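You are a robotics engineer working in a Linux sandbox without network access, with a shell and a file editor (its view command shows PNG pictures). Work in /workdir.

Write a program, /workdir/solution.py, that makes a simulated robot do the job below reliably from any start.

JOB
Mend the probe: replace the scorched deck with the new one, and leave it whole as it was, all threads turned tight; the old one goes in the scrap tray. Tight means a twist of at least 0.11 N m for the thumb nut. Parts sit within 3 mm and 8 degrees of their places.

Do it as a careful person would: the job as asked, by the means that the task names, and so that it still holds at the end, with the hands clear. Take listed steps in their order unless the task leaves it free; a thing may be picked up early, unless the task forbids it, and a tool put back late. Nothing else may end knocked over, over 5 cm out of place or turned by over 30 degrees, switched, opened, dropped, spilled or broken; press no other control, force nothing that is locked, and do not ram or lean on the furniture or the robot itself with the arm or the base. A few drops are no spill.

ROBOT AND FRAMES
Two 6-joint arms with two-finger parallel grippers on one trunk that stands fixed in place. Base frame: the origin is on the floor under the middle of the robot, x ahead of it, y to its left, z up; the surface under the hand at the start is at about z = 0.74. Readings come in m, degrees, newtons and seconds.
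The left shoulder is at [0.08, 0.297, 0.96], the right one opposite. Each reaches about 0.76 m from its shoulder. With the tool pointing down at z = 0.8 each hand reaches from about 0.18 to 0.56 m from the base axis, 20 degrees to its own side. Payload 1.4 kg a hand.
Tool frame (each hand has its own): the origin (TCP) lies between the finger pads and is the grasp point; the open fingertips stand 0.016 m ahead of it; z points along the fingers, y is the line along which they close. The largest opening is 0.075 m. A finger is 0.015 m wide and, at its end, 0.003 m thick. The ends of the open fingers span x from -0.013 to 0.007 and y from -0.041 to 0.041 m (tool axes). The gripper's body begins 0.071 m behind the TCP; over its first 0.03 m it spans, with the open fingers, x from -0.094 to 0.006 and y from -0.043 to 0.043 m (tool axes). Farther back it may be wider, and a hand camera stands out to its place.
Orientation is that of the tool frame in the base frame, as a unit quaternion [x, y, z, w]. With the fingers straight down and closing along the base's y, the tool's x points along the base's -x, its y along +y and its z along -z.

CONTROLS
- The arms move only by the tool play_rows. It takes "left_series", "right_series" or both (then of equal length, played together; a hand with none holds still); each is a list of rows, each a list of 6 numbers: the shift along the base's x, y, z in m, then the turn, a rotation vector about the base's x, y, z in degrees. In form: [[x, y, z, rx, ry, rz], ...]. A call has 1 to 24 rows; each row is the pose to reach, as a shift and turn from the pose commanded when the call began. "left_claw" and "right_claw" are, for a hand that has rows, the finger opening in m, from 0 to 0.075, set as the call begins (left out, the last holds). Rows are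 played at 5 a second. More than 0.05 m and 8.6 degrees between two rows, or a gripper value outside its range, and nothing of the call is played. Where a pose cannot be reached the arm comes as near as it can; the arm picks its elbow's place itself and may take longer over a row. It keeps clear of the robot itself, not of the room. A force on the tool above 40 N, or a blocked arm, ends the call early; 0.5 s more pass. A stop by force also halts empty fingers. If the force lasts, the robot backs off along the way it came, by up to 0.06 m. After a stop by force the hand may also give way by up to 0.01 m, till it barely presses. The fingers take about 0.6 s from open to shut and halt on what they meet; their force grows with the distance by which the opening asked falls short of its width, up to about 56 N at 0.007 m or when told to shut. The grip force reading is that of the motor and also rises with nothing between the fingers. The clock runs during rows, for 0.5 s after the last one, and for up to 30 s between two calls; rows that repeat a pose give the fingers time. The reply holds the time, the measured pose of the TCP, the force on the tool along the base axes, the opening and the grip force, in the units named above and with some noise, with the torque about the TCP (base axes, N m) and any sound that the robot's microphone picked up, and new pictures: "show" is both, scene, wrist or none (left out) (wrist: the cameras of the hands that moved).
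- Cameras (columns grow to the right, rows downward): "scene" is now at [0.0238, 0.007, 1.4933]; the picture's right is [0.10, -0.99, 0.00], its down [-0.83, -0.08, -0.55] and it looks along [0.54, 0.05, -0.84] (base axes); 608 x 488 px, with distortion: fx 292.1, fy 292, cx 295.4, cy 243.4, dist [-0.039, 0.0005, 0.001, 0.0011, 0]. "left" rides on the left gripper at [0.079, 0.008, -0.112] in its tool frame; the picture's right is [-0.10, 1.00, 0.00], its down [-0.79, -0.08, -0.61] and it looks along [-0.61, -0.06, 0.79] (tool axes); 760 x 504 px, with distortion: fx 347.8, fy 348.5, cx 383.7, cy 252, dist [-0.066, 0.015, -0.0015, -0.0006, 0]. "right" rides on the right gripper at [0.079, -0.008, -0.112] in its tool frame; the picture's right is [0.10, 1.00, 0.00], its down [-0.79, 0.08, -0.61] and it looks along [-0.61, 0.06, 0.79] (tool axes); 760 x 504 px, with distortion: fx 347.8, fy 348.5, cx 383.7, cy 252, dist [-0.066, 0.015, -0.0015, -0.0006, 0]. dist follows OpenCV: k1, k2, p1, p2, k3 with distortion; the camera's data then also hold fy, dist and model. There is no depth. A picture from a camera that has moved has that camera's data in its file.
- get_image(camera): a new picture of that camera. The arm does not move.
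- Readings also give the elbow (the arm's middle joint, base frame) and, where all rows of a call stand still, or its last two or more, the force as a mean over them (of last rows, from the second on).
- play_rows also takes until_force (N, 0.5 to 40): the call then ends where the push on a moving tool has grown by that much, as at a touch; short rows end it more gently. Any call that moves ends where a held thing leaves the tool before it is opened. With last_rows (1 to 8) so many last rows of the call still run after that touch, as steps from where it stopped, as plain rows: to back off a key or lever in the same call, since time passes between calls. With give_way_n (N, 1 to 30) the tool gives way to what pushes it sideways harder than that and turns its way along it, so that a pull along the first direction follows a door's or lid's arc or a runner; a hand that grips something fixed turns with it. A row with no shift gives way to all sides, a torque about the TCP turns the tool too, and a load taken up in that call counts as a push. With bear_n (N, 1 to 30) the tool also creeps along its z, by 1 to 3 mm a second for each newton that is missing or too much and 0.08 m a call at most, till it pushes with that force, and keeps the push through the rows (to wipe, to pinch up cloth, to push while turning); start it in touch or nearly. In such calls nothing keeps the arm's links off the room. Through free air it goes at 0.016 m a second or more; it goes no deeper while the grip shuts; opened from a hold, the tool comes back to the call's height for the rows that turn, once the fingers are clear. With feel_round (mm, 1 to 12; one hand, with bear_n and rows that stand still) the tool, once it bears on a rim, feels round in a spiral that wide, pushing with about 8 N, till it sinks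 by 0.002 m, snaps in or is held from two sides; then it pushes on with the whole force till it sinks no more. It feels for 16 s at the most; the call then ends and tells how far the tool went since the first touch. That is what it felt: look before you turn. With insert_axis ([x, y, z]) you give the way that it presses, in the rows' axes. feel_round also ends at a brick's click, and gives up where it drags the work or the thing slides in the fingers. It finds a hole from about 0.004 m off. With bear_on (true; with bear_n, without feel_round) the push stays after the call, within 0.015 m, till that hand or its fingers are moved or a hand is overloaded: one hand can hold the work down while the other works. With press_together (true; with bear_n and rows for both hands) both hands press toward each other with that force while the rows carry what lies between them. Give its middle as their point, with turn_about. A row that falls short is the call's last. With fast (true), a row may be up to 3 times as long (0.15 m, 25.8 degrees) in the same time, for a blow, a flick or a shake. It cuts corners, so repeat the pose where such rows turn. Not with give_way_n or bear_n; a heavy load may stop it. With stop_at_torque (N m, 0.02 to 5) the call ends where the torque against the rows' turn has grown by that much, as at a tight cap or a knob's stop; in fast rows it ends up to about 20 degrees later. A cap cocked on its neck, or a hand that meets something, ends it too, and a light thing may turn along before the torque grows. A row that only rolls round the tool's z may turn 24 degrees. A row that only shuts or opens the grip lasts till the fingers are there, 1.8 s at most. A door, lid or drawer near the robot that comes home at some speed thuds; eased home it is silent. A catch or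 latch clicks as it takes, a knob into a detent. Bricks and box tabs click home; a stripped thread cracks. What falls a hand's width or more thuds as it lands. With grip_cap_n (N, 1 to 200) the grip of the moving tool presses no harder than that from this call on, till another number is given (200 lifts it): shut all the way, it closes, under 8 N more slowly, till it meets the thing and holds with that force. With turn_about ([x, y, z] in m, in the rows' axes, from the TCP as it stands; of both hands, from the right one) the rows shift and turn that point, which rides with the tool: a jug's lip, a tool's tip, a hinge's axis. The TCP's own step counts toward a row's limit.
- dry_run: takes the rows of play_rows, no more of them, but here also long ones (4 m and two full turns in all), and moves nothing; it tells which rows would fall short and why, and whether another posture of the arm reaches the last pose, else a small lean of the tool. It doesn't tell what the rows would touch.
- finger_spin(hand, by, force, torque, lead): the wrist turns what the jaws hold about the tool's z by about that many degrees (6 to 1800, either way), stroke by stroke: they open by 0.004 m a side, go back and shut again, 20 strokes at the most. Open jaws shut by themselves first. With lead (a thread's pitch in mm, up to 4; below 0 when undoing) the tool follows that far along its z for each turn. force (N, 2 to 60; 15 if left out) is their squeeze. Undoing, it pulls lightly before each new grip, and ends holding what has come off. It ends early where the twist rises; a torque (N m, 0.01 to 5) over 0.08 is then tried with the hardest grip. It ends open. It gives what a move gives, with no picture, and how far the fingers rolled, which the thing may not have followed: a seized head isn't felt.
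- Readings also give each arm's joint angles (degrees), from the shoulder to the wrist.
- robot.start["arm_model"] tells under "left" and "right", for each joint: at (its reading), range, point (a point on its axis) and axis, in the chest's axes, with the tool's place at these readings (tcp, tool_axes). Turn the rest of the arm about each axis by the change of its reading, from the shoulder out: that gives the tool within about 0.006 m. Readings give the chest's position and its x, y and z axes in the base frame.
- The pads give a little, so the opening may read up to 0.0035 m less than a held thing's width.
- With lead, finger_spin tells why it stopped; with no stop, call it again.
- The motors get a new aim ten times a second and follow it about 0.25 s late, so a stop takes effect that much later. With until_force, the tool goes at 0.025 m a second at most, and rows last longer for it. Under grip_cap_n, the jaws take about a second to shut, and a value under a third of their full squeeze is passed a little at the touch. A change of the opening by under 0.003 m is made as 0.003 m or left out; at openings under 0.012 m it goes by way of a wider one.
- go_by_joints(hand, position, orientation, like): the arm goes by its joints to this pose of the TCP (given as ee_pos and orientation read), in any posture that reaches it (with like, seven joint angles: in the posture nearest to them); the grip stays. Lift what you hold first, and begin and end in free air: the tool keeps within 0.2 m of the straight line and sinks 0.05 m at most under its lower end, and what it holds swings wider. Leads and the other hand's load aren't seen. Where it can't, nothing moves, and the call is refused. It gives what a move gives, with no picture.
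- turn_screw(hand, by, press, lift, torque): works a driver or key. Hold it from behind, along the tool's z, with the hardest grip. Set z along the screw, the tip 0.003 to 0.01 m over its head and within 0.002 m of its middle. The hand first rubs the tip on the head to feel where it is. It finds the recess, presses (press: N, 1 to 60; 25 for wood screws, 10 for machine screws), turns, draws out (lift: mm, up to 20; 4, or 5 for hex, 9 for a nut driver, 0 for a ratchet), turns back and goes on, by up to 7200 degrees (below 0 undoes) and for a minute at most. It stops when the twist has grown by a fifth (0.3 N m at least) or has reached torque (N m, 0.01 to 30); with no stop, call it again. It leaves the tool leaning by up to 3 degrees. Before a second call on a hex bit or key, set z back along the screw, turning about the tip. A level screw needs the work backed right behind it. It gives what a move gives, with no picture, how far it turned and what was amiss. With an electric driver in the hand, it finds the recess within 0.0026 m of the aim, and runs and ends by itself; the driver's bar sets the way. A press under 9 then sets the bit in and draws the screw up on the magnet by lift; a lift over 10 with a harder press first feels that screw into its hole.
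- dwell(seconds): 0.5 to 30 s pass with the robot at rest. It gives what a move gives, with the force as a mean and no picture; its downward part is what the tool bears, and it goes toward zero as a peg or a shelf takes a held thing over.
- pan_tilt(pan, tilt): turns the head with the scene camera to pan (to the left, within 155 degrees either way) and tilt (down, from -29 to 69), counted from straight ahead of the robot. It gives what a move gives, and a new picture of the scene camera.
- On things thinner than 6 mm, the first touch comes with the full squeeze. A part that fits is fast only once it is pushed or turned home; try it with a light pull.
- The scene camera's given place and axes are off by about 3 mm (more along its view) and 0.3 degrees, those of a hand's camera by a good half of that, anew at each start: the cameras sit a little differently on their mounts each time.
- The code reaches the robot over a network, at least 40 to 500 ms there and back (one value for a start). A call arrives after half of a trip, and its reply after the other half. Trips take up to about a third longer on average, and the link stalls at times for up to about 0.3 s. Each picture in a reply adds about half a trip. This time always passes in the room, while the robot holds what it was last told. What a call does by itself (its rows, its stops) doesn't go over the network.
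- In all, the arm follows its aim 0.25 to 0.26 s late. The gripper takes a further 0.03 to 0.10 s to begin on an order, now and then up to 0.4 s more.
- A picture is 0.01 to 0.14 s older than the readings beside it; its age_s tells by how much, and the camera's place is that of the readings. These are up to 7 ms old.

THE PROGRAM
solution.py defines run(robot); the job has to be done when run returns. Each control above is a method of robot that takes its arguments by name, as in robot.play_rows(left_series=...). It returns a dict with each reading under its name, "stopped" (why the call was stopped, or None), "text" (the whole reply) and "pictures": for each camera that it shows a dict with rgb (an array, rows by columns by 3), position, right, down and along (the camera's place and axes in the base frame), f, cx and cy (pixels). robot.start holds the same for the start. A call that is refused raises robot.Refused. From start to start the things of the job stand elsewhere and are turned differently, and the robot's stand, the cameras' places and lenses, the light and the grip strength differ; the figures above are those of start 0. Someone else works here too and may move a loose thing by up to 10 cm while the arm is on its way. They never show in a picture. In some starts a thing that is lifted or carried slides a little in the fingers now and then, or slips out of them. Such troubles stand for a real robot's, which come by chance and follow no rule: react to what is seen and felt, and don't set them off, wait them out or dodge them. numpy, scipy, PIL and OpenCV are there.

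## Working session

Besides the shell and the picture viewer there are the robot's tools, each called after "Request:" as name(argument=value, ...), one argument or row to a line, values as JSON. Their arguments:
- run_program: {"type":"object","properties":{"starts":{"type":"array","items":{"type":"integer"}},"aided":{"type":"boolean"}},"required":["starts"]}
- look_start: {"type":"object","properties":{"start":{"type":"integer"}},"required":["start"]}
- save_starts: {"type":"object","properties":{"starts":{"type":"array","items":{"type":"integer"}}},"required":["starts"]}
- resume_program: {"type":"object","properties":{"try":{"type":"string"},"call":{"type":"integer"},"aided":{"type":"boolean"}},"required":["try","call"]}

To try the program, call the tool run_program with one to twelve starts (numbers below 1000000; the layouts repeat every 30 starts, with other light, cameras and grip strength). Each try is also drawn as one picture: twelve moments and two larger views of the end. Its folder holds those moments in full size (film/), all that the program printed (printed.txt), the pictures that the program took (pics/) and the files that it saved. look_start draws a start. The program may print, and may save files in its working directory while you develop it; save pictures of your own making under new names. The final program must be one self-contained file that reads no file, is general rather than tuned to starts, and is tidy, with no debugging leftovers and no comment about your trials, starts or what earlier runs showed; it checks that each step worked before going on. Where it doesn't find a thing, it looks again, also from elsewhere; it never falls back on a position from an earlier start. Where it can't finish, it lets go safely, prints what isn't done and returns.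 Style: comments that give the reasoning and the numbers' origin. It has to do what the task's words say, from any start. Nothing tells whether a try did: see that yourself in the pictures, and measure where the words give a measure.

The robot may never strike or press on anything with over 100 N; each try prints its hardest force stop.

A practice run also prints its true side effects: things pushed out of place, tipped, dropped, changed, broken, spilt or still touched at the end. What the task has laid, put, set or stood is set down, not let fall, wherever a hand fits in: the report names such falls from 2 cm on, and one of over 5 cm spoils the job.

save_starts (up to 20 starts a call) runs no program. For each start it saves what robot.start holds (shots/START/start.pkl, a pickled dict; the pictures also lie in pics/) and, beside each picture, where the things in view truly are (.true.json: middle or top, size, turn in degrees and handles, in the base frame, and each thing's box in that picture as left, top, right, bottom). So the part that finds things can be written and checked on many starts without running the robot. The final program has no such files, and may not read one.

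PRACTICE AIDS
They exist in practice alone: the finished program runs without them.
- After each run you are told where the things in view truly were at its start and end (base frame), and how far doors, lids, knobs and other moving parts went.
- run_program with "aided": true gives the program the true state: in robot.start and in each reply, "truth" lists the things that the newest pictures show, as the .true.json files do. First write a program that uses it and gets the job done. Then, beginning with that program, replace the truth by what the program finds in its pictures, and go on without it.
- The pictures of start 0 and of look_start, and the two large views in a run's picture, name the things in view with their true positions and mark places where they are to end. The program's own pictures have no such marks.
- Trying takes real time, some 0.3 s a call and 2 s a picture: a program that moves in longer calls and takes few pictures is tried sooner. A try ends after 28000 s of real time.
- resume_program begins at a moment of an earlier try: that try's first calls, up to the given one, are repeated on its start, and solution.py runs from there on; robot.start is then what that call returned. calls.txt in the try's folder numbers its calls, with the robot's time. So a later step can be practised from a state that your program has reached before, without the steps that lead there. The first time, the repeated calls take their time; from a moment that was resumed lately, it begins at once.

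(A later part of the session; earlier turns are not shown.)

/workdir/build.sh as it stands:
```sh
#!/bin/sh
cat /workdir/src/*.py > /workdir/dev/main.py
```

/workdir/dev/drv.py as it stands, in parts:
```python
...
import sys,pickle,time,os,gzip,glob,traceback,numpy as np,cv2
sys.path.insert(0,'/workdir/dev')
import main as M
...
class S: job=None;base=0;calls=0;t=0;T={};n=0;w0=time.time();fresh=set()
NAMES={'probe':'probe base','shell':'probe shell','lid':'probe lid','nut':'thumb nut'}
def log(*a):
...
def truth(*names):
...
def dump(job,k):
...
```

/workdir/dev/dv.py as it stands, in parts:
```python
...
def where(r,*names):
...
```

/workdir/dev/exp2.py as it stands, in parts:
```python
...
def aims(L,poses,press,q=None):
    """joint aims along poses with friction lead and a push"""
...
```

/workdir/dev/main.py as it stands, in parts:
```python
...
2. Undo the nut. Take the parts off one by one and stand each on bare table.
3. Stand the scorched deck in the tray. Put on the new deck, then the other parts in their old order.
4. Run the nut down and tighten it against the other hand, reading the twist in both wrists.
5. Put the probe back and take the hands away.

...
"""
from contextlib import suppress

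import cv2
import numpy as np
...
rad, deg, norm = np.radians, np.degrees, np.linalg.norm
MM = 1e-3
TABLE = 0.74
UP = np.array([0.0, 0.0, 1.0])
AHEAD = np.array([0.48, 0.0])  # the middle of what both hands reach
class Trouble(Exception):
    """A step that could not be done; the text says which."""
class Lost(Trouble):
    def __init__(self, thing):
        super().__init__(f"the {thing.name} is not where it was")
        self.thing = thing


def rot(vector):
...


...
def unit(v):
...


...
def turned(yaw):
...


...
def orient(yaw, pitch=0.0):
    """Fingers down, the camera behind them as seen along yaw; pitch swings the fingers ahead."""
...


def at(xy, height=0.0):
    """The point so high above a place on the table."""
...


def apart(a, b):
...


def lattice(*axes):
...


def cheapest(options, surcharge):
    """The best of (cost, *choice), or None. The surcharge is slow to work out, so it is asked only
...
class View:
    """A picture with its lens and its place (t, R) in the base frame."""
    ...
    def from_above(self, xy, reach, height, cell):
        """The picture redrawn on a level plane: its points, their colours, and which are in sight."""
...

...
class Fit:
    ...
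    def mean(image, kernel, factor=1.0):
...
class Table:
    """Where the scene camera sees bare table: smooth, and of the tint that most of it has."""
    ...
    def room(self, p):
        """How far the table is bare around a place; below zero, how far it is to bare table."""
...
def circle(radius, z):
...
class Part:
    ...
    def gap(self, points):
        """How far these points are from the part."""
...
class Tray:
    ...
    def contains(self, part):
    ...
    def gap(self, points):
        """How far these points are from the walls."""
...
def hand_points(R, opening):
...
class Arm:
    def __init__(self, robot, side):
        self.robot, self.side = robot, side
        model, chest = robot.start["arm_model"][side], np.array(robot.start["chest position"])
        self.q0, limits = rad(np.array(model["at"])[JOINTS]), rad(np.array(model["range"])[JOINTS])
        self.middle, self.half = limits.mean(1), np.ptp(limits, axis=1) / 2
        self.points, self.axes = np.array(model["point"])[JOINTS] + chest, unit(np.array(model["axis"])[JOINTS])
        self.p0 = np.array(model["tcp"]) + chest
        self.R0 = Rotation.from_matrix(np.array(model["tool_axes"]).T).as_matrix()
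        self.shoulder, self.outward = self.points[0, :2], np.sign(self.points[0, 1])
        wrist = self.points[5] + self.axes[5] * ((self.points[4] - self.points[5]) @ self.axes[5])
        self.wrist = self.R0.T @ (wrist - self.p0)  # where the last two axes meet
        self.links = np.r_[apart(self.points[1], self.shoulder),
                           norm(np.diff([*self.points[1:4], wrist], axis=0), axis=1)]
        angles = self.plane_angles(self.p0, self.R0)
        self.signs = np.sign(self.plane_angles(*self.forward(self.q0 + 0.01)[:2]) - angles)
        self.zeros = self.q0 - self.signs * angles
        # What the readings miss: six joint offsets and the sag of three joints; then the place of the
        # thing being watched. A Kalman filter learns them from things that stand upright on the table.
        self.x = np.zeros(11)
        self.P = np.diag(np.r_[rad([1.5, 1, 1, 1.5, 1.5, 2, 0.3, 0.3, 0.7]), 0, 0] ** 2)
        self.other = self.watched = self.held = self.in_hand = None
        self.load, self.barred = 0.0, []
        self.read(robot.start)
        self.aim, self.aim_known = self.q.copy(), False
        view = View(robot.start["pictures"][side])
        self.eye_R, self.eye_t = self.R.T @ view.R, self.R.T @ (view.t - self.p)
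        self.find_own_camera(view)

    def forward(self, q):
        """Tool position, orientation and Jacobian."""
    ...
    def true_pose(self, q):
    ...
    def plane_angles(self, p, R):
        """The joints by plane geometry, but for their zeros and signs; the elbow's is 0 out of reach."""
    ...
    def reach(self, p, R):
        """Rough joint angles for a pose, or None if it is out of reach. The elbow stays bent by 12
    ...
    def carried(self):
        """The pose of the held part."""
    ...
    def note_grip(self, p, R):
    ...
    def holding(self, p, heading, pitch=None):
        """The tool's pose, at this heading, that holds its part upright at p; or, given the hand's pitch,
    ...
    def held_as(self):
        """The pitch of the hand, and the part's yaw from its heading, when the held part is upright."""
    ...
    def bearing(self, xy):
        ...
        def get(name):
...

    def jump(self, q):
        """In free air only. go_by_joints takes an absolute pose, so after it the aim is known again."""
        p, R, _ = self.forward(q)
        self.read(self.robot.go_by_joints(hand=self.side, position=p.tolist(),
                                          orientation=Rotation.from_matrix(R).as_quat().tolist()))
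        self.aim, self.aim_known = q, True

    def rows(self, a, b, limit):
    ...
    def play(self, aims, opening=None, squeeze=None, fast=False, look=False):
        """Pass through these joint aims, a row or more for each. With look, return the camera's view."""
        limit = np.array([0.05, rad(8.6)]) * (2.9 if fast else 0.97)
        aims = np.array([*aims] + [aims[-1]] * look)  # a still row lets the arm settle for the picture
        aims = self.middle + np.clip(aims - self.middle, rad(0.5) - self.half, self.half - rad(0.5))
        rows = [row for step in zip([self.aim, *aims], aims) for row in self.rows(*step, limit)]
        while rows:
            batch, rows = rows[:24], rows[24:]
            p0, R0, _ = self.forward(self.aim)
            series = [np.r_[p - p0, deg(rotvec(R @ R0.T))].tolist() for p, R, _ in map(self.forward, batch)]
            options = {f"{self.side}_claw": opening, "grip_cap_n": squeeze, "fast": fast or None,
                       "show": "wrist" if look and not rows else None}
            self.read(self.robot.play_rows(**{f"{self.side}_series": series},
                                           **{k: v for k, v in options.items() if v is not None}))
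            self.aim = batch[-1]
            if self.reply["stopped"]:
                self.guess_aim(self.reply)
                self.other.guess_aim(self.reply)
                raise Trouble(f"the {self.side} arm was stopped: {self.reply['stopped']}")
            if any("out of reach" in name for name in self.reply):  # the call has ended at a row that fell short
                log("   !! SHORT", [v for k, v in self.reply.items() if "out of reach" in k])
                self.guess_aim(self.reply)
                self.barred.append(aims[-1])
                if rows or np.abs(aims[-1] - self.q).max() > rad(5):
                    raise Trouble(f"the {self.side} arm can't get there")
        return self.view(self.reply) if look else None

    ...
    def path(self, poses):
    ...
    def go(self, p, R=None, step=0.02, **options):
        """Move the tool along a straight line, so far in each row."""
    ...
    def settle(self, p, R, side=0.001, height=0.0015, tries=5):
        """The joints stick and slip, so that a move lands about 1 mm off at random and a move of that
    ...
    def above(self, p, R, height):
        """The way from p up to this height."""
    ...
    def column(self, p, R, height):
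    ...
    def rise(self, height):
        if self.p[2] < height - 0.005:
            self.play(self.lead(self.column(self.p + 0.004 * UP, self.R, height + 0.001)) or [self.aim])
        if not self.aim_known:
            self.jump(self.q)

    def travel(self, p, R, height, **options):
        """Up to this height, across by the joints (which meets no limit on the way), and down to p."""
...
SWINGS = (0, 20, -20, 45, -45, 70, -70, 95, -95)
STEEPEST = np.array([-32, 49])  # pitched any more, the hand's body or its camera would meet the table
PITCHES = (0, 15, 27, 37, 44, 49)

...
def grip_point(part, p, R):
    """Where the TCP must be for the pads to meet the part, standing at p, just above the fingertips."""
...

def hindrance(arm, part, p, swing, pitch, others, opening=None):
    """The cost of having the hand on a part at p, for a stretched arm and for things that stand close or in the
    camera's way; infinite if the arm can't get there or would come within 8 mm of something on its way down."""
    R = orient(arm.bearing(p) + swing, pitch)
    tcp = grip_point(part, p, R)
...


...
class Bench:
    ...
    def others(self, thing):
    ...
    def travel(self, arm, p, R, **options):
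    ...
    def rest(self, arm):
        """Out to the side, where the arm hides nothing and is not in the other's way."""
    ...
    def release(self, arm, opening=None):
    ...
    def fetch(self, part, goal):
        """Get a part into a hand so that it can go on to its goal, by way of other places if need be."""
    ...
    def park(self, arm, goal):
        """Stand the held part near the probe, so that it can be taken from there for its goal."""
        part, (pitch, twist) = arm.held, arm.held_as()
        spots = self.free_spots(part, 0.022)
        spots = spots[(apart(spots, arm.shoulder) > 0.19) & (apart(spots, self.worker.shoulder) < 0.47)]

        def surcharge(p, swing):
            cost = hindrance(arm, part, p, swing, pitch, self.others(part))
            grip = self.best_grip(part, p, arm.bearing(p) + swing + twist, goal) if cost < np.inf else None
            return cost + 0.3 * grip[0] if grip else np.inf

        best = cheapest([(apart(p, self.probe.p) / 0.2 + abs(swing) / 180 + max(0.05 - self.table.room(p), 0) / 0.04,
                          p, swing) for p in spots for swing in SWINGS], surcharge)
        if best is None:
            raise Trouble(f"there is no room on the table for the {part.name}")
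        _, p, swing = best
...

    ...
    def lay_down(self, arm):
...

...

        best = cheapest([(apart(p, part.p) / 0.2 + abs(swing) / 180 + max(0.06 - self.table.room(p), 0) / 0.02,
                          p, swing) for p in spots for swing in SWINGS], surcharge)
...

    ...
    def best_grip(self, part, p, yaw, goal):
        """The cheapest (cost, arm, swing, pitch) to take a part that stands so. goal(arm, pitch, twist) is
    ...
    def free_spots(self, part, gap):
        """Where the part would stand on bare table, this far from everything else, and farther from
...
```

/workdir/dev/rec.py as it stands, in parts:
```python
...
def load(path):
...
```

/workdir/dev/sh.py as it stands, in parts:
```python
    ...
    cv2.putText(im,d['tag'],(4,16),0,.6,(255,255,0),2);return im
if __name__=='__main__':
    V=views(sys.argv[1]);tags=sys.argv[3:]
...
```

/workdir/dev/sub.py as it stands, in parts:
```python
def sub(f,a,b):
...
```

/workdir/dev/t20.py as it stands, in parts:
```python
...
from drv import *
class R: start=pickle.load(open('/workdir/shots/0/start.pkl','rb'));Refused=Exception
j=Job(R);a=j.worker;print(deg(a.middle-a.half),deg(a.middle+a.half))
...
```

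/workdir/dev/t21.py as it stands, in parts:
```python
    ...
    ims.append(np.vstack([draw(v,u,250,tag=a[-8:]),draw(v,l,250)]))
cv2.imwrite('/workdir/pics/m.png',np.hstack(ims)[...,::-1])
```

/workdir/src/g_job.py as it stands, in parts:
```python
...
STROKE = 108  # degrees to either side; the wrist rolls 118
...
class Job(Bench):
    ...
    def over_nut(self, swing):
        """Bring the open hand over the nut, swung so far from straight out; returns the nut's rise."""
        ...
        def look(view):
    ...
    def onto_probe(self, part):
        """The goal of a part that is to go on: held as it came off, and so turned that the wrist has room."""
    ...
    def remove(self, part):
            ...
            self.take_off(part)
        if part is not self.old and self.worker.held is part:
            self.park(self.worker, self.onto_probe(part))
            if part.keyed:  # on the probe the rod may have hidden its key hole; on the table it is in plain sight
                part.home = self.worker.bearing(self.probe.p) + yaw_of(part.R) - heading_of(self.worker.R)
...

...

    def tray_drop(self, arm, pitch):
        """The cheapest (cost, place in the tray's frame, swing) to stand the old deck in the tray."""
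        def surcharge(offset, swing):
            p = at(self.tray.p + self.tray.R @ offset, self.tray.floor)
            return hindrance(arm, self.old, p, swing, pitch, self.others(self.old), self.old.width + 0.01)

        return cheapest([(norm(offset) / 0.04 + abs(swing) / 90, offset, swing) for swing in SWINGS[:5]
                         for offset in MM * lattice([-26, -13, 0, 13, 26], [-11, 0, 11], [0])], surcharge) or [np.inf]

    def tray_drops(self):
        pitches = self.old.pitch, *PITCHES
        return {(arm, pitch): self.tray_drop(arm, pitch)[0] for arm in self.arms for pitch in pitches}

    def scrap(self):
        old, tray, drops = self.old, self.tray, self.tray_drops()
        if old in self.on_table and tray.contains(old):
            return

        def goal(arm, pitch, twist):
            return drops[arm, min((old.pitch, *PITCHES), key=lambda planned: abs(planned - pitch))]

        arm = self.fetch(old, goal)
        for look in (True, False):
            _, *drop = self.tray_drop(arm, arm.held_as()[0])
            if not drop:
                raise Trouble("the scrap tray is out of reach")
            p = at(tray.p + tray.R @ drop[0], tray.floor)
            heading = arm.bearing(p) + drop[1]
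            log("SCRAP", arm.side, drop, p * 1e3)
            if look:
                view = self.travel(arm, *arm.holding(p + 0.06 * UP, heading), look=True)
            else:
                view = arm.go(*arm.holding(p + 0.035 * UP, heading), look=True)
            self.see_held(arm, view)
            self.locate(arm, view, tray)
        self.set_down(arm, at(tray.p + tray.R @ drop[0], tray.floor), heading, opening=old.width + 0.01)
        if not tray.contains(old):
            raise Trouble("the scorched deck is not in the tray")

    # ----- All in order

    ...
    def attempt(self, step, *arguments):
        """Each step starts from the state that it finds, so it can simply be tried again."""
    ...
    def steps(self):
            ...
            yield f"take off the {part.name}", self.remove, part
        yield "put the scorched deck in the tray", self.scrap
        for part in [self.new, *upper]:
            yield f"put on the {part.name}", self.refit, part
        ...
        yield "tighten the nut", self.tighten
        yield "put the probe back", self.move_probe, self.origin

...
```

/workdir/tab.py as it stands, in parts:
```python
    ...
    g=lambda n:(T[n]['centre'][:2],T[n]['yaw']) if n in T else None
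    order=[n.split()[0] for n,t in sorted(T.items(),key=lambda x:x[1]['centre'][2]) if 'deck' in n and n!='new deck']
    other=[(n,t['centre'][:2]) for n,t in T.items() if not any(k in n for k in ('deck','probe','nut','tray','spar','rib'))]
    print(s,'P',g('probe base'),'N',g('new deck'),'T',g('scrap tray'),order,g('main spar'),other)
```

```bash
cd /workdir && cat > dev/bg.py <<'E'
"""collect a bare-table background for each layout from survey pictures"""
import sys,glob,json,pickle,re;sys.path.insert(0,'/workdir/dev');sys.path.insert(0,'/workdir')
from drv import *
import tab
out={};tiles=[]
for L in range(30):
    best=None
    for d in sorted(glob.glob('runs/*_start*'),reverse=True):
        if int(d.split('start')[-1])%30!=L: continue
        fs=[f for f in sorted(glob.glob(d+'/pics/*_scene.png')) if 3<=int(f.split('/')[-1][:3])<=9 and len(f.split('/')[-1].split('_')[0])==3]
        if fs and int(d[5:8])>=20: best=fs[0];break
    if best is None: print(L,'none');continue
    pic=json.load(open(best[:-3]+'json'));pic['rgb']=cv2.imread(best)[...,::-1];v=View(pic);t=Table(v)
    T=tab.truth(L);tr=T.get('scrap tray') or {2:dict(centre=[.697,.062],yaw=48),5:dict(centre=[.7,.06],yaw=-90)}[L]
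    out[L]=dict(table=t,eye=v.t,probe=T['probe base']['centre'][:2],pyaw=T['probe base']['yaw'],new=T['new deck']['centre'][:2],nyaw=T['new deck']['yaw'],tray=tr['centre'][:2],tyaw=tr['yaw'],file=best)
    _,col,_=v.from_above(AHEAD,0.7,0.0,t.CELL);im=(col*np.where(t.map>0,1.3,0.5)[...,None]).clip(0,255).astype(np.uint8)
    im=np.ascontiguousarray(im[::-1,::-1][50:220,10:270,::-1]);cv2.putText(im,str(L),(4,16),0,.6,(0,255,255),2);tiles.append(im)
pickle.dump(out,open('dev/bg.pkl','wb'))
while len(tiles)%5: tiles.append(0*tiles[0])
cv2.imwrite('pics/m.png',np.vstack([np.hstack(tiles[i:i+5]) for i in range(0,len(tiles),5)]))
E
./build.sh; python3 dev/bg.py
```

```text
(no output)
```

View /workdir/pics/m.png

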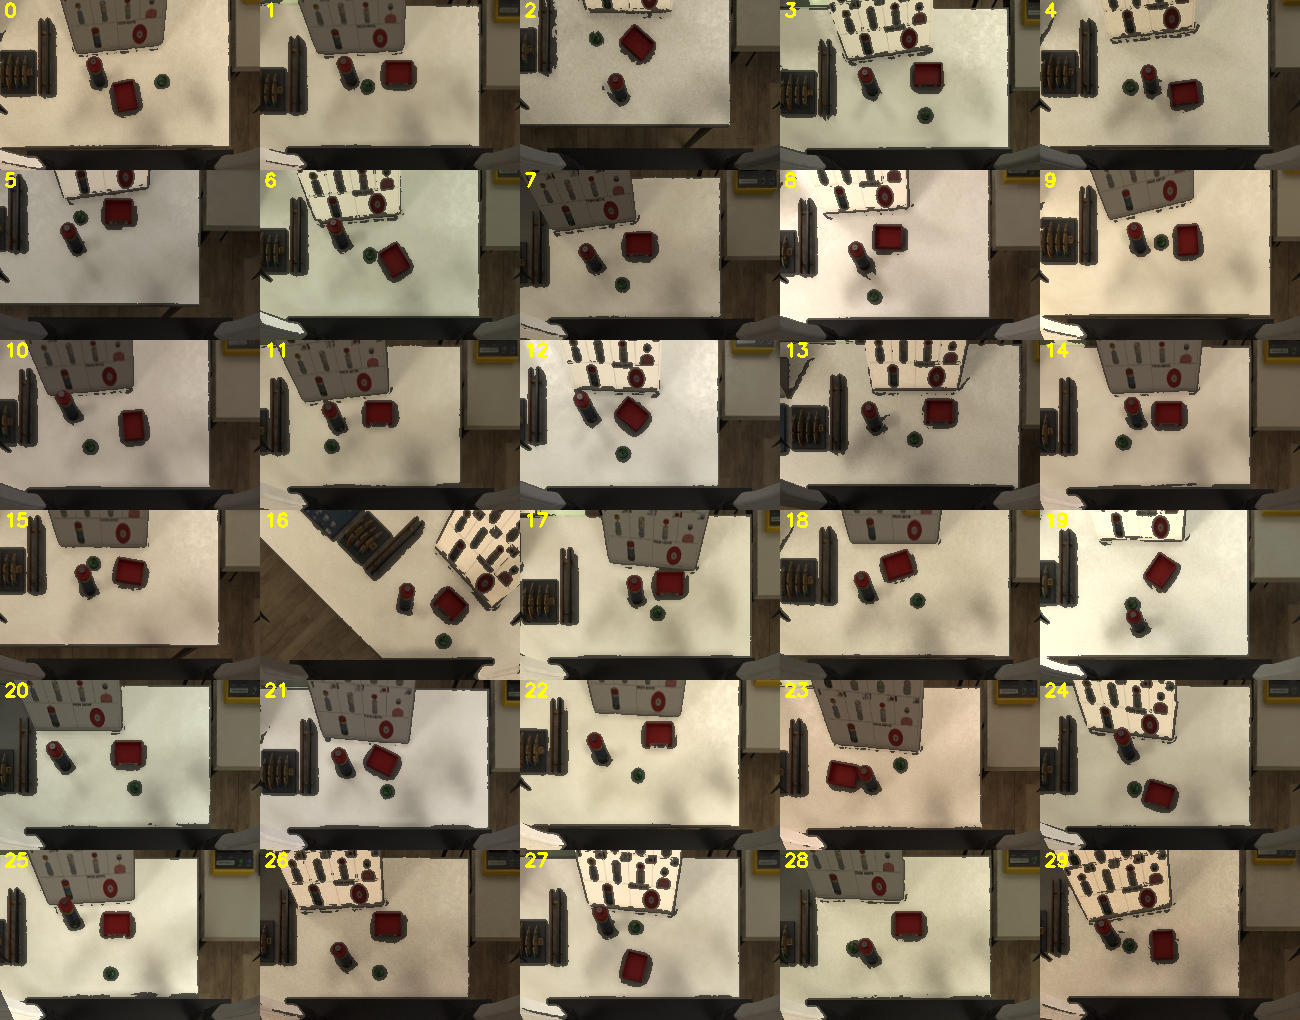

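```bash
cd /workdir && cat > dev/plan.py <<'E'
"""planning-only simulator: python3 dev/plan.py MODE first last [-v]   MODE: same | random"""
import os;os.environ['OMP_NUM_THREADS']=os.environ['OPENBLAS_NUM_THREADS']='1'
import sys,time,pickle,copy,io,contextlib,collections;sys.path.insert(0,'/workdir/dev')
import importlib,numpy as np,cv2
M=importlib.import_module(os.environ.get('MAIN','main'));globals().update({k:v for k,v in vars(M).items() if not k.startswith('__')})
cv2.setNumThreads(1);np.set_printoptions(precision=3,suppress=True,linewidth=200)
BG=pickle.load(open('/workdir/dev/bg.pkl','rb'));ST=pickle.load(open('/workdir/shots/0/start.pkl','rb'))
LOG=[];M.log=lambda *a:LOG.append(' '.join(map(str,a)));M.note=M.truth=lambda *a:None
class Refused(Exception): pass
class Fake:
    start=ST;Refused=Refused
    def dwell(s,seconds): return None
Arm.find_own_camera=lambda s,v:None
_read=Arm.read
def read(s,r):
    if r is not None: _read(s,r)
def play(s,aims,opening=None,squeeze=None,fast=False,look=False):
    s.q=s.aim=np.array(aims[-1]);s.p,s.R,s.J=s.true_pose(s.q)
    if opening is not None: s.opening=opening
    s.force=np.zeros(3);return s
Arm.read=read;Arm.play=play;Arm.lead=lambda s,path,press=0:list(path[1:]);Arm.jump=lambda s,q:setattr(s,'aim_known',True)
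def shadow(t,eye,hull,grow):
    on=eye+(hull-eye)*((eye[2]-TABLE)/(eye[2]-hull[:,2]))[:,None]
    c=np.round((on[:,:2]-t.points[0,0,:2])/t.CELL).astype(np.int32)[:,::-1];m=np.zeros(t.map.shape,np.uint8)
    cv2.fillPoly(m,[cv2.convexHull(c)],1);return cv2.dilate(m,cv2.getStructuringElement(cv2.MORPH_ELLIPSE,(2*grow+1,)*2))>0
def remap(t,bare):
    t=copy.copy(t);bare=bare.astype(np.uint8);t.map=t.CELL*(cv2.distanceTransform(bare,cv2.DIST_L2,5)-cv2.distanceTransform(1-bare,cv2.DIST_L2,5));return t
class Sim(Job):
    def __init__(s,seed,mode):
        super().__init__(Fake());s.rng=rng=np.random.default_rng(seed);s.B=B=BG[seed%30];s.moves=0;s.events=[];s.tight=[]
        s.true={s.probe:at(B['probe']),s.new:at(B['new']),s.tray:at(B['tray'])};s.new.R=turned(B['nyaw']);s.tray.R=turned(B['tyaw'])
        t=B['table'];bare=t.map>0
        for th in s.on_table: bare|=shadow(t,B['eye'],s.hull(th),2)
        bare=cv2.morphologyEx(bare.astype(np.uint8),cv2.MORPH_CLOSE,np.ones((5,5),np.uint8))>0;s.bare=remap(t,bare)
        if mode=='random':
            for _ in range(10000):
                s.true[s.probe]=at(B['probe']+rng.normal(0,.03,2));s.new.R,s.tray.R=turned(rng.uniform(-180,180)),turned(rng.uniform(-180,180))
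                for th in (s.new,s.tray): s.true[th]=at(B['probe']+rng.uniform([-.25,-.33],[.28,.2]))
                if all(s.free(th,s.true[th]) and min(apart(s.true[th],a.shoulder) for a in s.arms)<(.55 if th is s.probe else .665) and s.true[th][0]>(.33 if th is not s.new else .28) for th in s.on_table): break
        s.yaw=rng.uniform(-180,180);s.slip=rng.choice([0,.08],p=[.65,.35]);s.person=rng.choice([0,.12],p=[.6,.4])
        s.bias={a:np.r_[rng.normal(0,.008,2),0] for a in (*s.arms,None)};s.bias[None]*=.6
    def hull(s,th):
        p,th.p=th.p,s.true[th];h=th.hull();th.p=p
        return np.vstack([h,s.true[th]+circle(.029,.112)]) if th is s.probe else h
    def free(s,th,p,gap=.025):
        pts=p+(circle(th.radius,0) if th is not s.tray else (lattice([-1,0,1],[-1,0,1],[0])*np.r_[th.HALF,0])@th.R.T)
        if (s.bare.room(pts)<.008).any(): return False
        for o in s.on_table:
            if o is not th:
                q,o.p=o.p,s.true[o];g=o.gap(pts).min();o.p=q
                if g<gap or apart(p,s.true[o])<.05: return False
        return True
    def seen(s,arm,th): return s.true[th]+s.bias[arm]+np.r_[s.rng.normal(0,.0012+.003*abs(arm.R[2,0]) if arm else .002,2),0]
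    def survey(s,things,pan=0):
        for a in s.arms: s.rest(a)
        bare=s.bare.map>0
        for th in s.on_table: bare&=~shadow(s.bare,s.B['eye'],s.hull(th),1)
        s.table=remap(s.bare,bare)
        for th in things: th.p=s.seen(None,th)
        return []
    def search(s,th): th.p=s.seen(s.worker,th);th.fallen=False
    def locate(s,arm,view,th,reach=.045,floor=0.):
        if th in s.stack: th.p=at(s.probe.p,floor);th.R=turned(s.yaw) if th.home is None else turned(th.home);return 0.
        p=s.seen(arm,th)
        if apart(p,th.p)>reach+.012: raise Lost(th)
        th.p=at(p,floor);return 0.
    def jolt(s,th,far):
        for _ in range(30):
            p=s.true[th]+turned(s.rng.uniform(0,360))@[s.rng.uniform(0,far),0,0]
            if s.free(th,p,.015) and min(apart(p,a.shoulder) for a in s.arms)<.64 and p[0]>.22: s.true[th]=p;return True
    def hover(s,arm,part,p,R):
        if part is not s.probe and s.rng.random()<s.person and s.jolt(part,.1): s.events.append('moved '+part.name);LOG.append('MOVED %s'%s.true[part])
        super().hover(arm,part,p,R)
    def audit(s,arm,part):
        """true clearance of the hand"""
        pts=arm.p-s.bias[arm]+hand_points(arm.R,part.opening if part is not s.old else part.width+.01)
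        for o in s.others(part):
            q,o.p=o.p,s.true[o];g=o.gap(pts).min();o.p=q
            if g<.003: s.tight.append('%s by %s %.0f'%(part.name,o.name,g*1e3))
    def close_on(s,arm,part,R,look,higher=0.):
        for up in (.02,0):
            p=grip_point(part,part.p+higher*UP,R);arm.go(p+up*UP,R);look(arm)
        arm.go(p+.003*UP);arm.settle(grip_point(part,part.p+higher*UP,R),R,.0015);s.audit(arm,part)
        R0=arm.R;arm.R=R0@rot(rad([0,s.rng.normal(0,1),0]));arm.note_grip(part.p,part.R);arm.R=R0
        arm.held,arm.opening=part,part.width;(s.stack if part in s.stack else s.on_table).remove(part);s.moves+=1
    def see_held(s,arm,view):
        part=arm.held;part.p,part.R=arm.carried()
        if part is not s.probe and apart(part.p,s.probe.p)>.07 and part.p[2]>TABLE+.01 and s.rng.random()<s.slip:
            s.true[part]=at(part.p)-s.bias[arm]
            if s.jolt(part,.08): arm.opening=0;s.events.append('slip '+part.name);LOG.append('SLIP %s'%s.true[part]);raise Trouble('slip')
    def set_down(s,arm,p,heading,pitch=None,opening=None):
        part=arm.held;tcp,R=arm.holding(p,heading,pitch);arm.go(tcp,R);s.audit(arm,part);s.release(arm,opening);s.on_table.append(part)
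        s.true[part]=at(part.p)-s.bias[arm]+np.r_[s.rng.normal(0,.002,2),0]
        arm.play(arm.column(arm.p,arm.R,arm.p[2]+.035+.06*abs(R[2,0])));s.locate(arm,arm,part,.025,p[2]-TABLE)
    def calibrate(s):
        s.bias[s.worker]*=.4;super().calibrate()
    def see_nut(s,view): s.probe.p=s.seen(s.worker,s.probe);return 0.
    def see_probe(s,view): return 0.
    def unscrew(s):
        for sw in (-STROKE,0,STROKE): s.over_nut(sw);s.worker.go(grip_point(s.probe,s.probe.p,s.worker.R))
    screw_down=unscrew
    def take_base(s): s.helper.opening=.057
    def wring(s,a,b): s.probe.R=turned(s.rng.uniform(-180,180));return .2
    def part_hands(s): pass
    def fell_on_rod(s,arm,part): return False
    def slide(s,height,heading,step=.005,look=False): super().slide(height,heading,step,look);return 0.
    def draw(s,name):
        im=np.where(s.table.map>0,200,90).astype(np.uint8);z=4;im=cv2.cvtColor(cv2.resize(im[::-1,::-1],None,fx=z,fy=z,interpolation=0),cv2.COLOR_GRAY2BGR)
        f=lambda p:tuple(np.round((len(s.table.map)-.5-(p[:2]-s.table.points[0,0,:2])/s.table.CELL)[::-1]*z).astype(int).tolist())
        for th in s.on_table:
            cv2.polylines(im,[cv2.convexHull(np.array([f(p) for p in th.hull()]))],True,(0,0,255),1);cv2.putText(im,th.name[:4],f(th.p+[0,.02,0]),0,.4,(255,0,0),1)
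        for a in s.arms: cv2.circle(im,f(a.shoulder),6,(0,255,0),-1)
        cv2.imwrite(name,im[200:920,60:1060])
def one(args):
    seed,mode=args;LOG.clear();t0=time.process_time();J=Sim(seed,mode);res='ok';out=io.StringIO()
    with contextlib.redirect_stdout(out):
        for task,*step in J.steps():
            LOG.append('STEP '+task)
            try: J.attempt(*step)
            except Trouble as e: res='%s: %s'%(task,e);break
    tr=[l[9:] for l in out.getvalue().split('\n') if l and 'slip' not in l and 'not where' not in l]
    if '-v' in sys.argv: print('\n'.join(l for l in LOG if not l.startswith('   ')));J.draw('/workdir/pics/m.png')
    return seed,res,J.moves,tr,J.events,J.tight,time.process_time()-t0
if __name__=='__main__':
    import multiprocessing as mp
    mode=sys.argv[1];a=[x for x in sys.argv[2:] if x!='-v'];seeds=list(map(int,a[0].split(','))) if len(a)==1 else range(int(a[0]),int(a[1]))
    with mp.Pool(2) as P: R=P.map(one,[(s,mode) for s in seeds],1)
    for seed,res,n,tr,ev,tight,t in R:
        if res!='ok': print('FAIL',seed,'L%d'%(seed%30),res,ev)
    print('ok %d of %d; grips mean %.1f max %d; cpu mean %.1f max %.0f'%(sum(r[1]=='ok' for r in R),len(R),np.mean([r[2] for r in R]),max(r[2] for r in R),np.mean([r[6] for r in R]),max(r[6] for r in R)))
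    print('troubles',[(r[0],r[3][0][:40]) for r in R if r[1]=='ok' and r[3]][:25]);print('tight',[(r[0],r[5]) for r in R if r[5]][:25])
E
time python3 dev/plan.py same 0 60 2>&1 | tail -30 | cut -c1-900
```

```text
FAIL 32 L2 put the scorched deck in the tray: the scrap tray is out of reach []
ok 59 of 60; grips mean 18.3 max 21; cpu mean 5.9 max 15
troubles []
tight []
real	2m59.094s
user	5m52.733s
sys	0m0.156s
```

```bash
cd /workdir && cat > dev/t23.py <<'E'
import sys;sys.path.insert(0,'/workdir/dev')
from plan import *
def state(L,probe,stack,parts,tray):
    J=Sim(L,'same');J.probe.p=J.true[J.probe]=at(probe);J.tray.p=at(tray);allp={p.name:p for p in [*J.stack,J.new]}
    J.stack[:]=[allp[n] for n in stack];J.on_table[:]=[J.probe,J.tray];J.survey([])
    for n,(xy,yaw) in parts.items(): allp[n].p=at(xy);allp[n].R=turned(yaw);J.on_table.append(allp[n])
    return J,allp
def why(J,arm,part,p,swing,pitch,opening=None):
    R=orient(arm.bearing(p)+swing,pitch);tcp=grip_point(part,p,R);u=unit(np.r_[tcp[:2]-arm.shoulder,0])
    spare=[k for k in range(-40,41,2) if arm.reach(tcp+k*MM*u,R) is not None]
    way=np.array(arm.above(tcp,R,TABLE+.17));pts=way[:,None]+hand_points(R,opening or part.opening)
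    body=(pts[...,0]-np.where(pts[...,2]<.87,.18,.145)).min()
    g=min((round(t.gap(pts).min()*1e3),t.name) for t in J.others(part))
    return 'swing %d pitch %d reach %s top %s body %.0f gap %s'%(swing,pitch,spare and (spare[0],spare[-1]),arm.reach(way[-1],R) is not None,body*1e3,g)
if __name__=='__main__':
    J,P=state(8,[.341,.32],['new deck'],{'camera deck':([.235,.363],-114),'compass deck':([.479,.395],-167),'radio deck':([.327,.454],-150),'probe shell'[6:]:([.448,.293],0),'lid':([.402,.217],0),'nut':([.281,.409],0)},[.585,.107])
    c=P['camera deck'];print('1028',apart(c.p,J.worker.shoulder))
    for sw in SWINGS: print(why(J,J.worker,c,c.p,sw,0))
    J,P=state(5,[.337,.286],[],{'new deck':([.342,.419],24),'camera deck':([.473,.372],0),'compass deck':([.398,.138],0),'radio deck':([.488,.284],0),'shell':([.308,.167],0),'lid':([.428,.227],0),'nut':([.369,.198],0)},[.7,.06])
    print('1025',{(a.side,p):round(c,1) for (a,p),c in J.tray_drops().items() if c<99})
    for off in MM*lattice([-26,0,26],[-11,11],[0]):
        for pitch in (44,49,54): print(off,why(J,J.worker,J.old,at(J.tray.p+J.tray.R@off,.004),0,pitch,.06))
E
python3 dev/t23.py
```

```text
1028 0.18612259400728326
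swing 0 pitch 0 reach (-40, 40) top True body -41 gap (14, 'probe')
swing 20 pitch 0 reach (-40, 40) top True body -32 gap (37, 'probe')
swing -20 pitch 0 reach (-40, 40) top True body -39 gap (0, 'probe')
swing 45 pitch 0 reach (-40, 40) top True body -7 gap (28, 'nut')
swing -45 pitch 0 reach (-40, 40) top True body -40 gap (2, 'probe')
swing 70 pitch 0 reach (-40, 40) top True body -10 gap (19, 'nut')
swing -70 pitch 0 reach (-40, 40) top True body -23 gap (0, 'probe')
swing 95 pitch 0 reach (-40, 40) top True body -26 gap (11, 'nut')
swing -95 pitch 0 reach (-40, 40) top True body -10 gap (19, 'nut')
1025 {('left', 49): np.float64(3.0)}
[-0.026 -0.011  0.   ] swing 0 pitch 44 reach (-40, 10) top True body 348 gap (0, 'scrap tray')
[-0.026 -0.011  0.   ] swing 0 pitch 49 reach (-40, 28) top True body 346 gap (0, 'scrap tray')
[-0.026 -0.011  0.   ] swing 0 pitch 54 reach (-40, 40) top True body 345 gap (0, 'scrap tray')
[ 0.    -0.011  0.   ] swing 0 pitch 44 reach (-40, 0) top True body 342 gap (4, 'scrap tray')
[ 0.    -0.011  0.   ] swing 0 pitch 49 reach (-40, 18) top True body 347 gap (3, 'scrap tray')
[ 0.    -0.011  0.   ] swing 0 pitch 54 reach (-40, 34) top True body 346 gap (2, 'scrap tray')
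[ 0.026 -0.011  0.   ] swing 0 pitch 44 reach (-40, -10) top True body 336 gap (2, 'scrap tray')
[ 0.026 -0.011  0.   ] swing 0 pitch 49 reach (-40, 8) top True body 349 gap (2, 'scrap tray')
[ 0.026 -0.011  0.   ] swing 0 pitch 54 reach (-40, 24) top True body 347 gap (1, 'scrap tray')
[-0.026  0.011  0.   ] swing 0 pitch 44 reach (-40, -12) top True body 351 gap (1, 'scrap tray')
[-0.026  0.011  0.   ] swing 0 pitch 49 reach (-40, 6) top True body 368 gap (0, 'scrap tray')
[-0.026  0.011  0.   ] swing 0 pitch 54 reach (-40, 22) top True body 367 gap (0, 'scrap tray')
[0.    0.011 0.   ] swing 0 pitch 44 reach (-40, -20) top True body 345 gap (8, 'scrap tray')
[0.    0.011 0.   ] swing 0 pitch 49 reach (-40, -2) top True body 361 gap (12, 'scrap tray')
[0.    0.011 0.   ] swing 0 pitch 54 reach (-40, 14) top True body 368 gap (10, 'scrap tray')
[0.026 0.011 0.   ] swing 0 pitch 44 reach (-40, -30) top True body 339 gap (1, 'scrap tray')
[0.026 0.011 0.   ] swing 0 pitch 49 reach (-40, -12) top True body 355 gap (6, 'scrap tray')
[0.026 0.011 0.   ] swing 0 pitch 54 reach (-40, 4) top True body 369 gap (1, 'scrap tray')
```

View /workdir/runs/037_start1028/film.png

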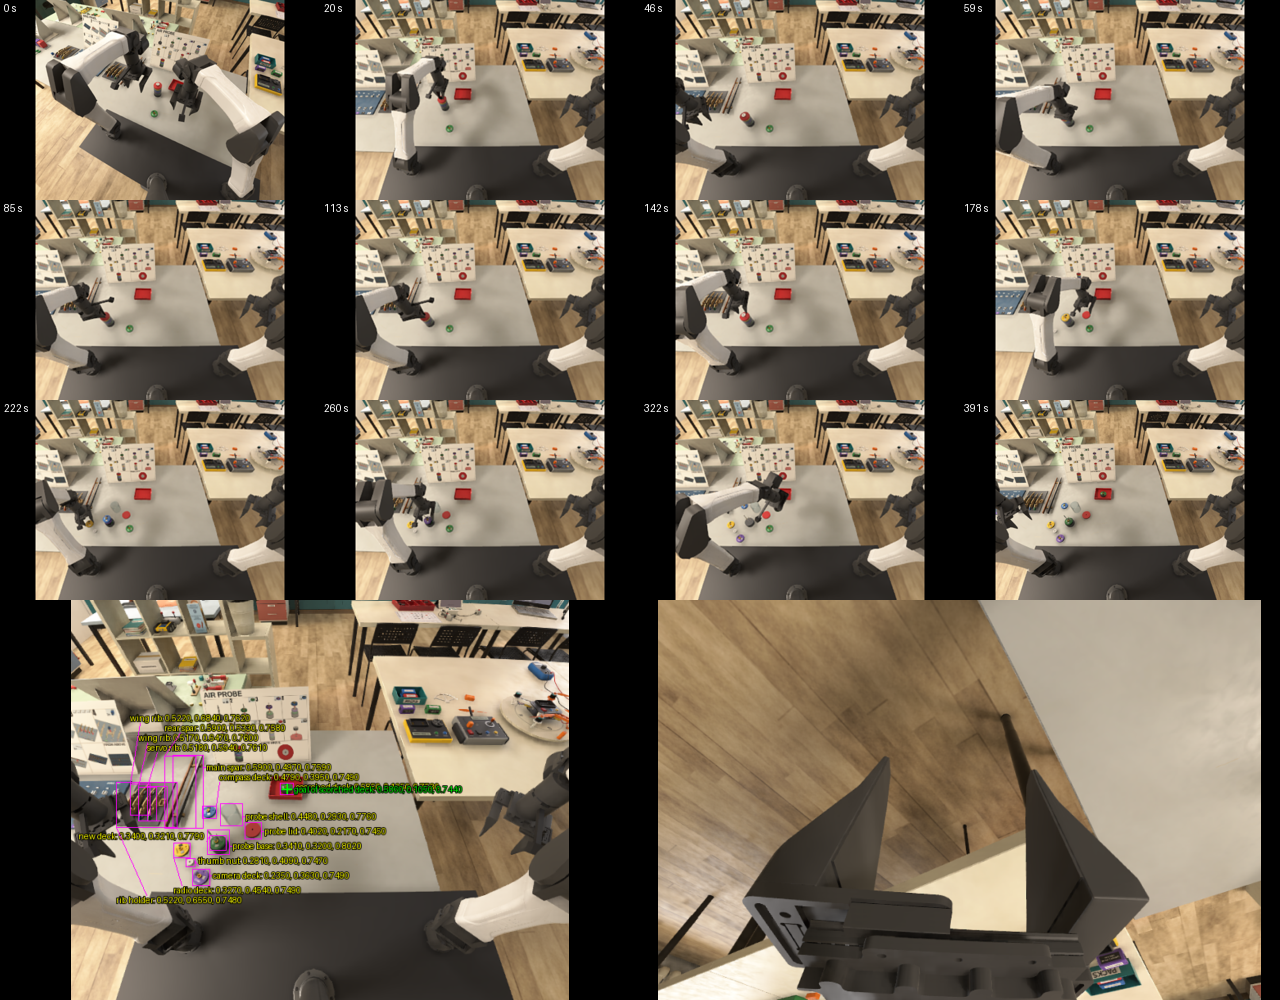

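```bash
cd /workdir && cat > dev/t24.py <<'E'
import sys;sys.path.insert(0,'/workdir/dev')
from plan import *
J=Sim(5,'same');arm=J.worker;old,tray=J.old,J.tray
def maxdist(yaw,pitch,lift,need,offs,swings,opening=.06):
    best=(0,)
    for sw in swings:
        R=orient(sw,pitch);hp=hand_points(R,opening);tray.p=at([0,0]);tray.R=turned(yaw)
        ok=[]
        for o in offs:
            p=at(tray.R@o,.004+lift);t=grip_point(old,p,R)
            if tray.gap(t+hp).min()>=need: ok.append((t[0],t,o))
        if not ok: continue
        _,t,o=min(ok,key=lambda x:x[0])
        d=max([d for d in np.arange(.55,.75,.002) if arm.reach(t+np.r_[arm.shoulder+[d,0],0],R) is not None],default=0)
        best=max(best,(round(d*1e3),sw,tuple((o[:2]*1e3).round())))
    return best
coarse=MM*lattice([-26,-13,0,13,26],[-11,0,11],[0]);fine=MM*lattice(range(-30,31,5),range(-15,16,5),[0])
for yaw in (0,20,45,70,90):
    print(yaw,'now',maxdist(yaw,49,0,.008,coarse,SWINGS[:5])[0]-6,'| fine 8',maxdist(yaw,49,0,.008,fine,(0,10,-10,20,-20,45,-45))[0],'| fine 4',maxdist(yaw,49,0,.004,fine,(0,10,-10,20,-20))[0],'| coarse 4',maxdist(yaw,49,0,.004,coarse,SWINGS[:5])[0],
      '| 49+8mm',maxdist(yaw,49,.008,.006,fine,SWINGS[:5])[0],'| 55+10mm',maxdist(yaw,55,.01,.006,fine,SWINGS[:5]))
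E
python3 dev/t24.py
```

```text
0 now 712 | fine 8 722 | fine 4 722 | coarse 4 718 | 49+8mm 722 | 55+10mm (742, 0, (np.float64(-30.0), np.float64(-5.0)))
20 now 700 | fine 8 710 | fine 4 716 | coarse 4 706 | 49+8mm 720 | 55+10mm (740, 0, (np.float64(-30.0), np.float64(0.0)))
45 now 676 | fine 8 696 | fine 4 702 | coarse 4 700 | 49+8mm 710 | 55+10mm (728, 0, (np.float64(-20.0), np.float64(5.0)))
70 now 692 | fine 8 702 | fine 4 708 | coarse 4 698 | 49+8mm 710 | 55+10mm (730, 0, (np.float64(-15.0), np.float64(15.0)))
90 now 696 | fine 8 706 | fine 4 706 | coarse 4 702 | 49+8mm 706 | 55+10mm (726, 0, (np.float64(-20.0), np.float64(15.0)))
```

```bash
cd /workdir && cp -r src src_037 && cp dev/main.py dev/main_037.py && PYTHONPATH=dev python3 - <<'E'
from sub import sub
sub('src/d_arm.py','''    def jump(self, q):
        """In free air only. go_by_joints takes an absolute pose, so after it the aim is known again."""
        p, R, _ = self.forward(q)
        self.read(self.robot.go_by_joints(hand=self.side, position=p.tolist(),
                                          orientation=Rotation.from_matrix(R).as_quat().tolist()))
        self.aim, self.aim_known = q, True
''','''    def in_range(self, q, margin):
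        return self.middle + np.clip(q - self.middle, rad(margin) - self.half, self.half - rad(margin))

    def anchor(self):
        """In free air only. go_by_joints takes an absolute pose, so after it the aim is known again.
        If it is refused, the guessed aim is good enough to get to another place and try there."""
        q = self.in_range(self.q, 2)  # a soft joint may stand beyond its range
        p, R, _ = self.forward(q)
        with suppress(self.robot.Refused):
            self.read(self.robot.go_by_joints(hand=self.side, position=p.tolist(),
                                              orientation=Rotation.from_matrix(R).as_quat().tolist()))
            self.aim, self.aim_known = q, True
''')
sub('src/d_arm.py','''        aims = np.array([*aims] + [aims[-1]] * look)  # a still row lets the arm settle for the picture
        aims = self.middle + np.clip(aims - self.middle, rad(0.5) - self.half, self.half - rad(0.5))
''','''        aims = self.in_range(np.array([*aims] + [aims[-1]] * look), 0.5)  # a still row settles the arm for a picture
''')
sub('src/d_arm.py','self.jump(self.q)','self.anchor()')
s=open('src/e_plan.py').read();i=s.index('def hindrance')
open('src/e_plan.py','w').write(s[:i]+'''def lack(value, wanted):
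    return max(wanted - value, 0)


def hindrance(arm, part, p, swing, pitch, others, opening=None):
    """The cost of having the hand on a part at p, and on its way down to it; infinite if it can't be done.
    Places are known to some millimetres only, so the cost rises steeply over the last 10 mm before each limit:
    then what is planned can still be done when the part turns out to stand a little elsewhere."""
    R = orient(arm.bearing(p) + swing, pitch)
    tcp = grip_point(part, p, R)
    q = arm.reach(tcp, R)
    if q is None or any(np.abs(q - barred).max() < rad(12) for barred in arm.barred):
        return np.inf
    way = np.array(arm.above(tcp, R, TABLE + 0.17 + part.fallen * (0.01 + part.face / 2)))
    points = way[:, None] + hand_points(R, opening or part.opening)
    to_trunk = (points[..., 0] - np.where(points[..., 2] < 0.87, 0.17, 0.135)).min()
    to_things = min([thing.gap(points).min() for thing in others], default=1)
    if to_trunk < 0 or to_things < 0.004 or arm.reach(way[-1], R) is None:
        return np.inf
    beyond = tcp + np.outer([0.003, 0.007, 0.012], unit(np.r_[tcp[:2] - arm.shoulder, 0]))
    stretch = lack(deg(arm.plane_angles(tcp, R)[2]), 40) / 25 + 1.5 * sum(arm.reach(b, R) is None for b in beyond)
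    sight = np.linspace(tcp, tcp + R @ arm.eye_t, 8)
    hidden = any(thing.gap(sight).min() < 0.003 for thing in others if isinstance(thing, Part))
    return (lack(to_trunk, 0.025) / 0.004 + lack(to_things, 0.025) / 0.006 + lack(to_things, 0.01) / 0.0015
            + stretch + 3 * hidden)
''')
sub('src/e_plan.py','PITCHES = (0, 15, 27, 37, 44, 49)','PITCHES = (-20, 0, 15, 27, 37, 44, 49)')
sub('src/f_job.py','''        """Stand the held part near the probe, so that it can be taken from there for its goal."""
        part, (pitch, twist) = arm.held, arm.held_as()
        spots = self.free_spots(part, 0.022)
        spots = spots[(apart(spots, arm.shoulder) > 0.19) & (apart(spots, self.worker.shoulder) < 0.47)]

        def surcharge(p, swing):
            cost = hindrance(arm, part, p, swing, pitch, self.others(part))
            grip = self.best_grip(part, p, arm.bearing(p) + swing + twist, goal) if cost < np.inf else None
            return cost + 0.3 * grip[0] if grip else np.inf

        best = cheapest([(apart(p, self.probe.p) / 0.2 + abs(swing) / 180 + max(0.05 - self.table.room(p), 0) / 0.04,
                          p, swing) for p in spots for swing in SWINGS], surcharge)
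        if best is None:
''','''        """Stand the held part near the probe, so that it can be taken from there for its goal;
        failing that, so that it can be taken at all, and go on from there in another grip."""
        part, (pitch, twist) = arm.held, arm.held_as()
        options = [(apart(p, self.probe.p) / 0.2 + abs(swing) / 180 + lack(self.table.room(p), 0.05) / 0.04, p, swing)
                   for p in self.free_spots(part, 0.022) if apart(p, arm.shoulder) > 0.19 for swing in SWINGS]

        def surcharge(goal, p, swing):
            cost = hindrance(arm, part, p, swing, pitch, self.others(part))
            grip = self.best_grip(part, p, arm.bearing(p) + swing + twist, goal) if cost < np.inf else None
            return cost + 0.3 * grip[0] if grip else np.inf

        best = cheapest(options, partial(surcharge, goal)) or cheapest(options, partial(surcharge, anyhow))
        if best is None:
''')
sub('src/f_job.py','max(0.06 - self.table.room(p), 0) / 0.02','lack(self.table.room(p), 0.06) / 0.02')
sub('src/a_base.py','from contextlib import suppress\n','from contextlib import suppress\nfrom functools import partial\n')
sub('src/a_base.py','''3. Stand the scorched deck in the tray. Put on the new deck, then the other parts in their old order.
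4. Run the nut down and tighten it against the other hand, reading the twist in both wrists.
5. Put the probe back and take the hands away.''','''3. Put on the new deck, then the other parts in their old order.
4. Run the nut down and tighten it against the other hand, reading the twist in both wrists.
5. With the table clear again, stand the scorched deck in the tray. Put the probe back and take the hands away.''')
sub('src/g_job.py','''        if part is not self.old and self.worker.held is part:
            self.park(self.worker, self.onto_probe(part))
            if part.keyed:  # on''','''        if self.worker.held is part:
            self.park(self.worker, self.into_tray() if part is self.old else self.onto_probe(part))
            if part in self.decks:  # on''')
s=open('src/g_job.py').read();i=s.index('    def tray_drop(self');j=s.index('    # ----- All in order')
open('src/g_job.py','w').write(s[:i]+'''    def tray_drop(self, arm, pitch):
        """The cheapest (cost, place in the tray's frame, swing, lean) to stand the old deck in the tray.
        Pitching the hand 5 degrees more leans the deck a little, but reaches 16 mm farther."""
        def surcharge(offset, swing, lean):
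            p = at(self.tray.p + self.tray.R @ offset, self.tray.floor)
            return hindrance(arm, self.old, p, swing, pitch + lean, self.others(self.old), self.old.width + 0.01)

        options = [(norm(offset) / 0.04 + abs(swing) / 90 + lean / 2, offset, swing, lean)
                   for offset in MM * lattice(range(-27, 28, 9), range(-14, 15, 7), [0])
                   for swing in SWINGS[:5] for lean in (0, 5) if not lean or pitch > 45]
        return cheapest(options, surcharge) or [np.inf]

    def tray_drops(self):
        pitches = self.old.pitch, *PITCHES
        return {(arm, pitch): self.tray_drop(arm, pitch)[0] for arm in self.arms for pitch in pitches}

    def into_tray(self):
        """The goal of the old deck: a grip that gets it into the tray nearly as well as the best one."""
        drops = self.tray_drops()

        def goal(arm, pitch, twist):
            cost = drops[arm, min((self.old.pitch, *PITCHES), key=lambda planned: abs(planned - pitch))]
            return cost if cost < min(drops.values()) + 3 else np.inf
        return goal

    def scrap(self):
        old, tray = self.old, self.tray
        if old in self.on_table and tray.contains(old):
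            return
        if min(self.tray_drops().values()) == np.inf:
            raise Lost(tray)  # out of reach as last seen: look again
        arm = self.fetch(old, self.into_tray())
        for height in (0.06, 0.035):
            _, *drop = self.tray_drop(arm, arm.held_as()[0])
            if not drop:
                raise Trouble("the scrap tray is out of reach")
            offset, swing, lean = drop
            p = at(tray.p + tray.R @ offset, tray.floor)
            heading, pitch = arm.bearing(p) + swing, arm.held_as()[0] + lean
            log("SCRAP", arm.side, drop, p * 1e3, pitch, "cost %.1f" % _)
            tcp, R = arm.holding(p + height * UP, heading, pitch)
            view = self.travel(arm, tcp, R, look=True) if height > 0.05 else arm.go(tcp, R, look=True)
            self.see_held(arm, view)
            self.locate(arm, view, tray)
        self.set_down(arm, at(tray.p + tray.R @ offset, tray.floor), heading, pitch, old.width + 0.01)
        if not tray.contains(old):
            raise Trouble("the scorched deck is not in the tray")

'''+s[j:])
sub('src/g_job.py','''        yield "put the scorched deck in the tray", self.scrap
        for part in [self.new''','''        for part in [self.new''')
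sub('src/g_job.py','''        yield "put the probe back"''','''        yield "put the scorched deck in the tray", self.scrap
        yield "put the probe back"''')
E
sed -i 's/Arm.jump=lambda s,q:/Arm.anchor=Arm.jump=lambda s,q=0:/' dev/plan.py; grep -n "jump" src/*.py; ./build.sh; time python3 dev/plan.py same 0 60 2>&1 | tail -30 | cut -c1-900
```

```text
ok 60 of 60; grips mean 18.6 max 20; cpu mean 18.6 max 36
troubles []
tight []
real	9m27.932s
user	18m33.455s
sys	0m0.236s
```

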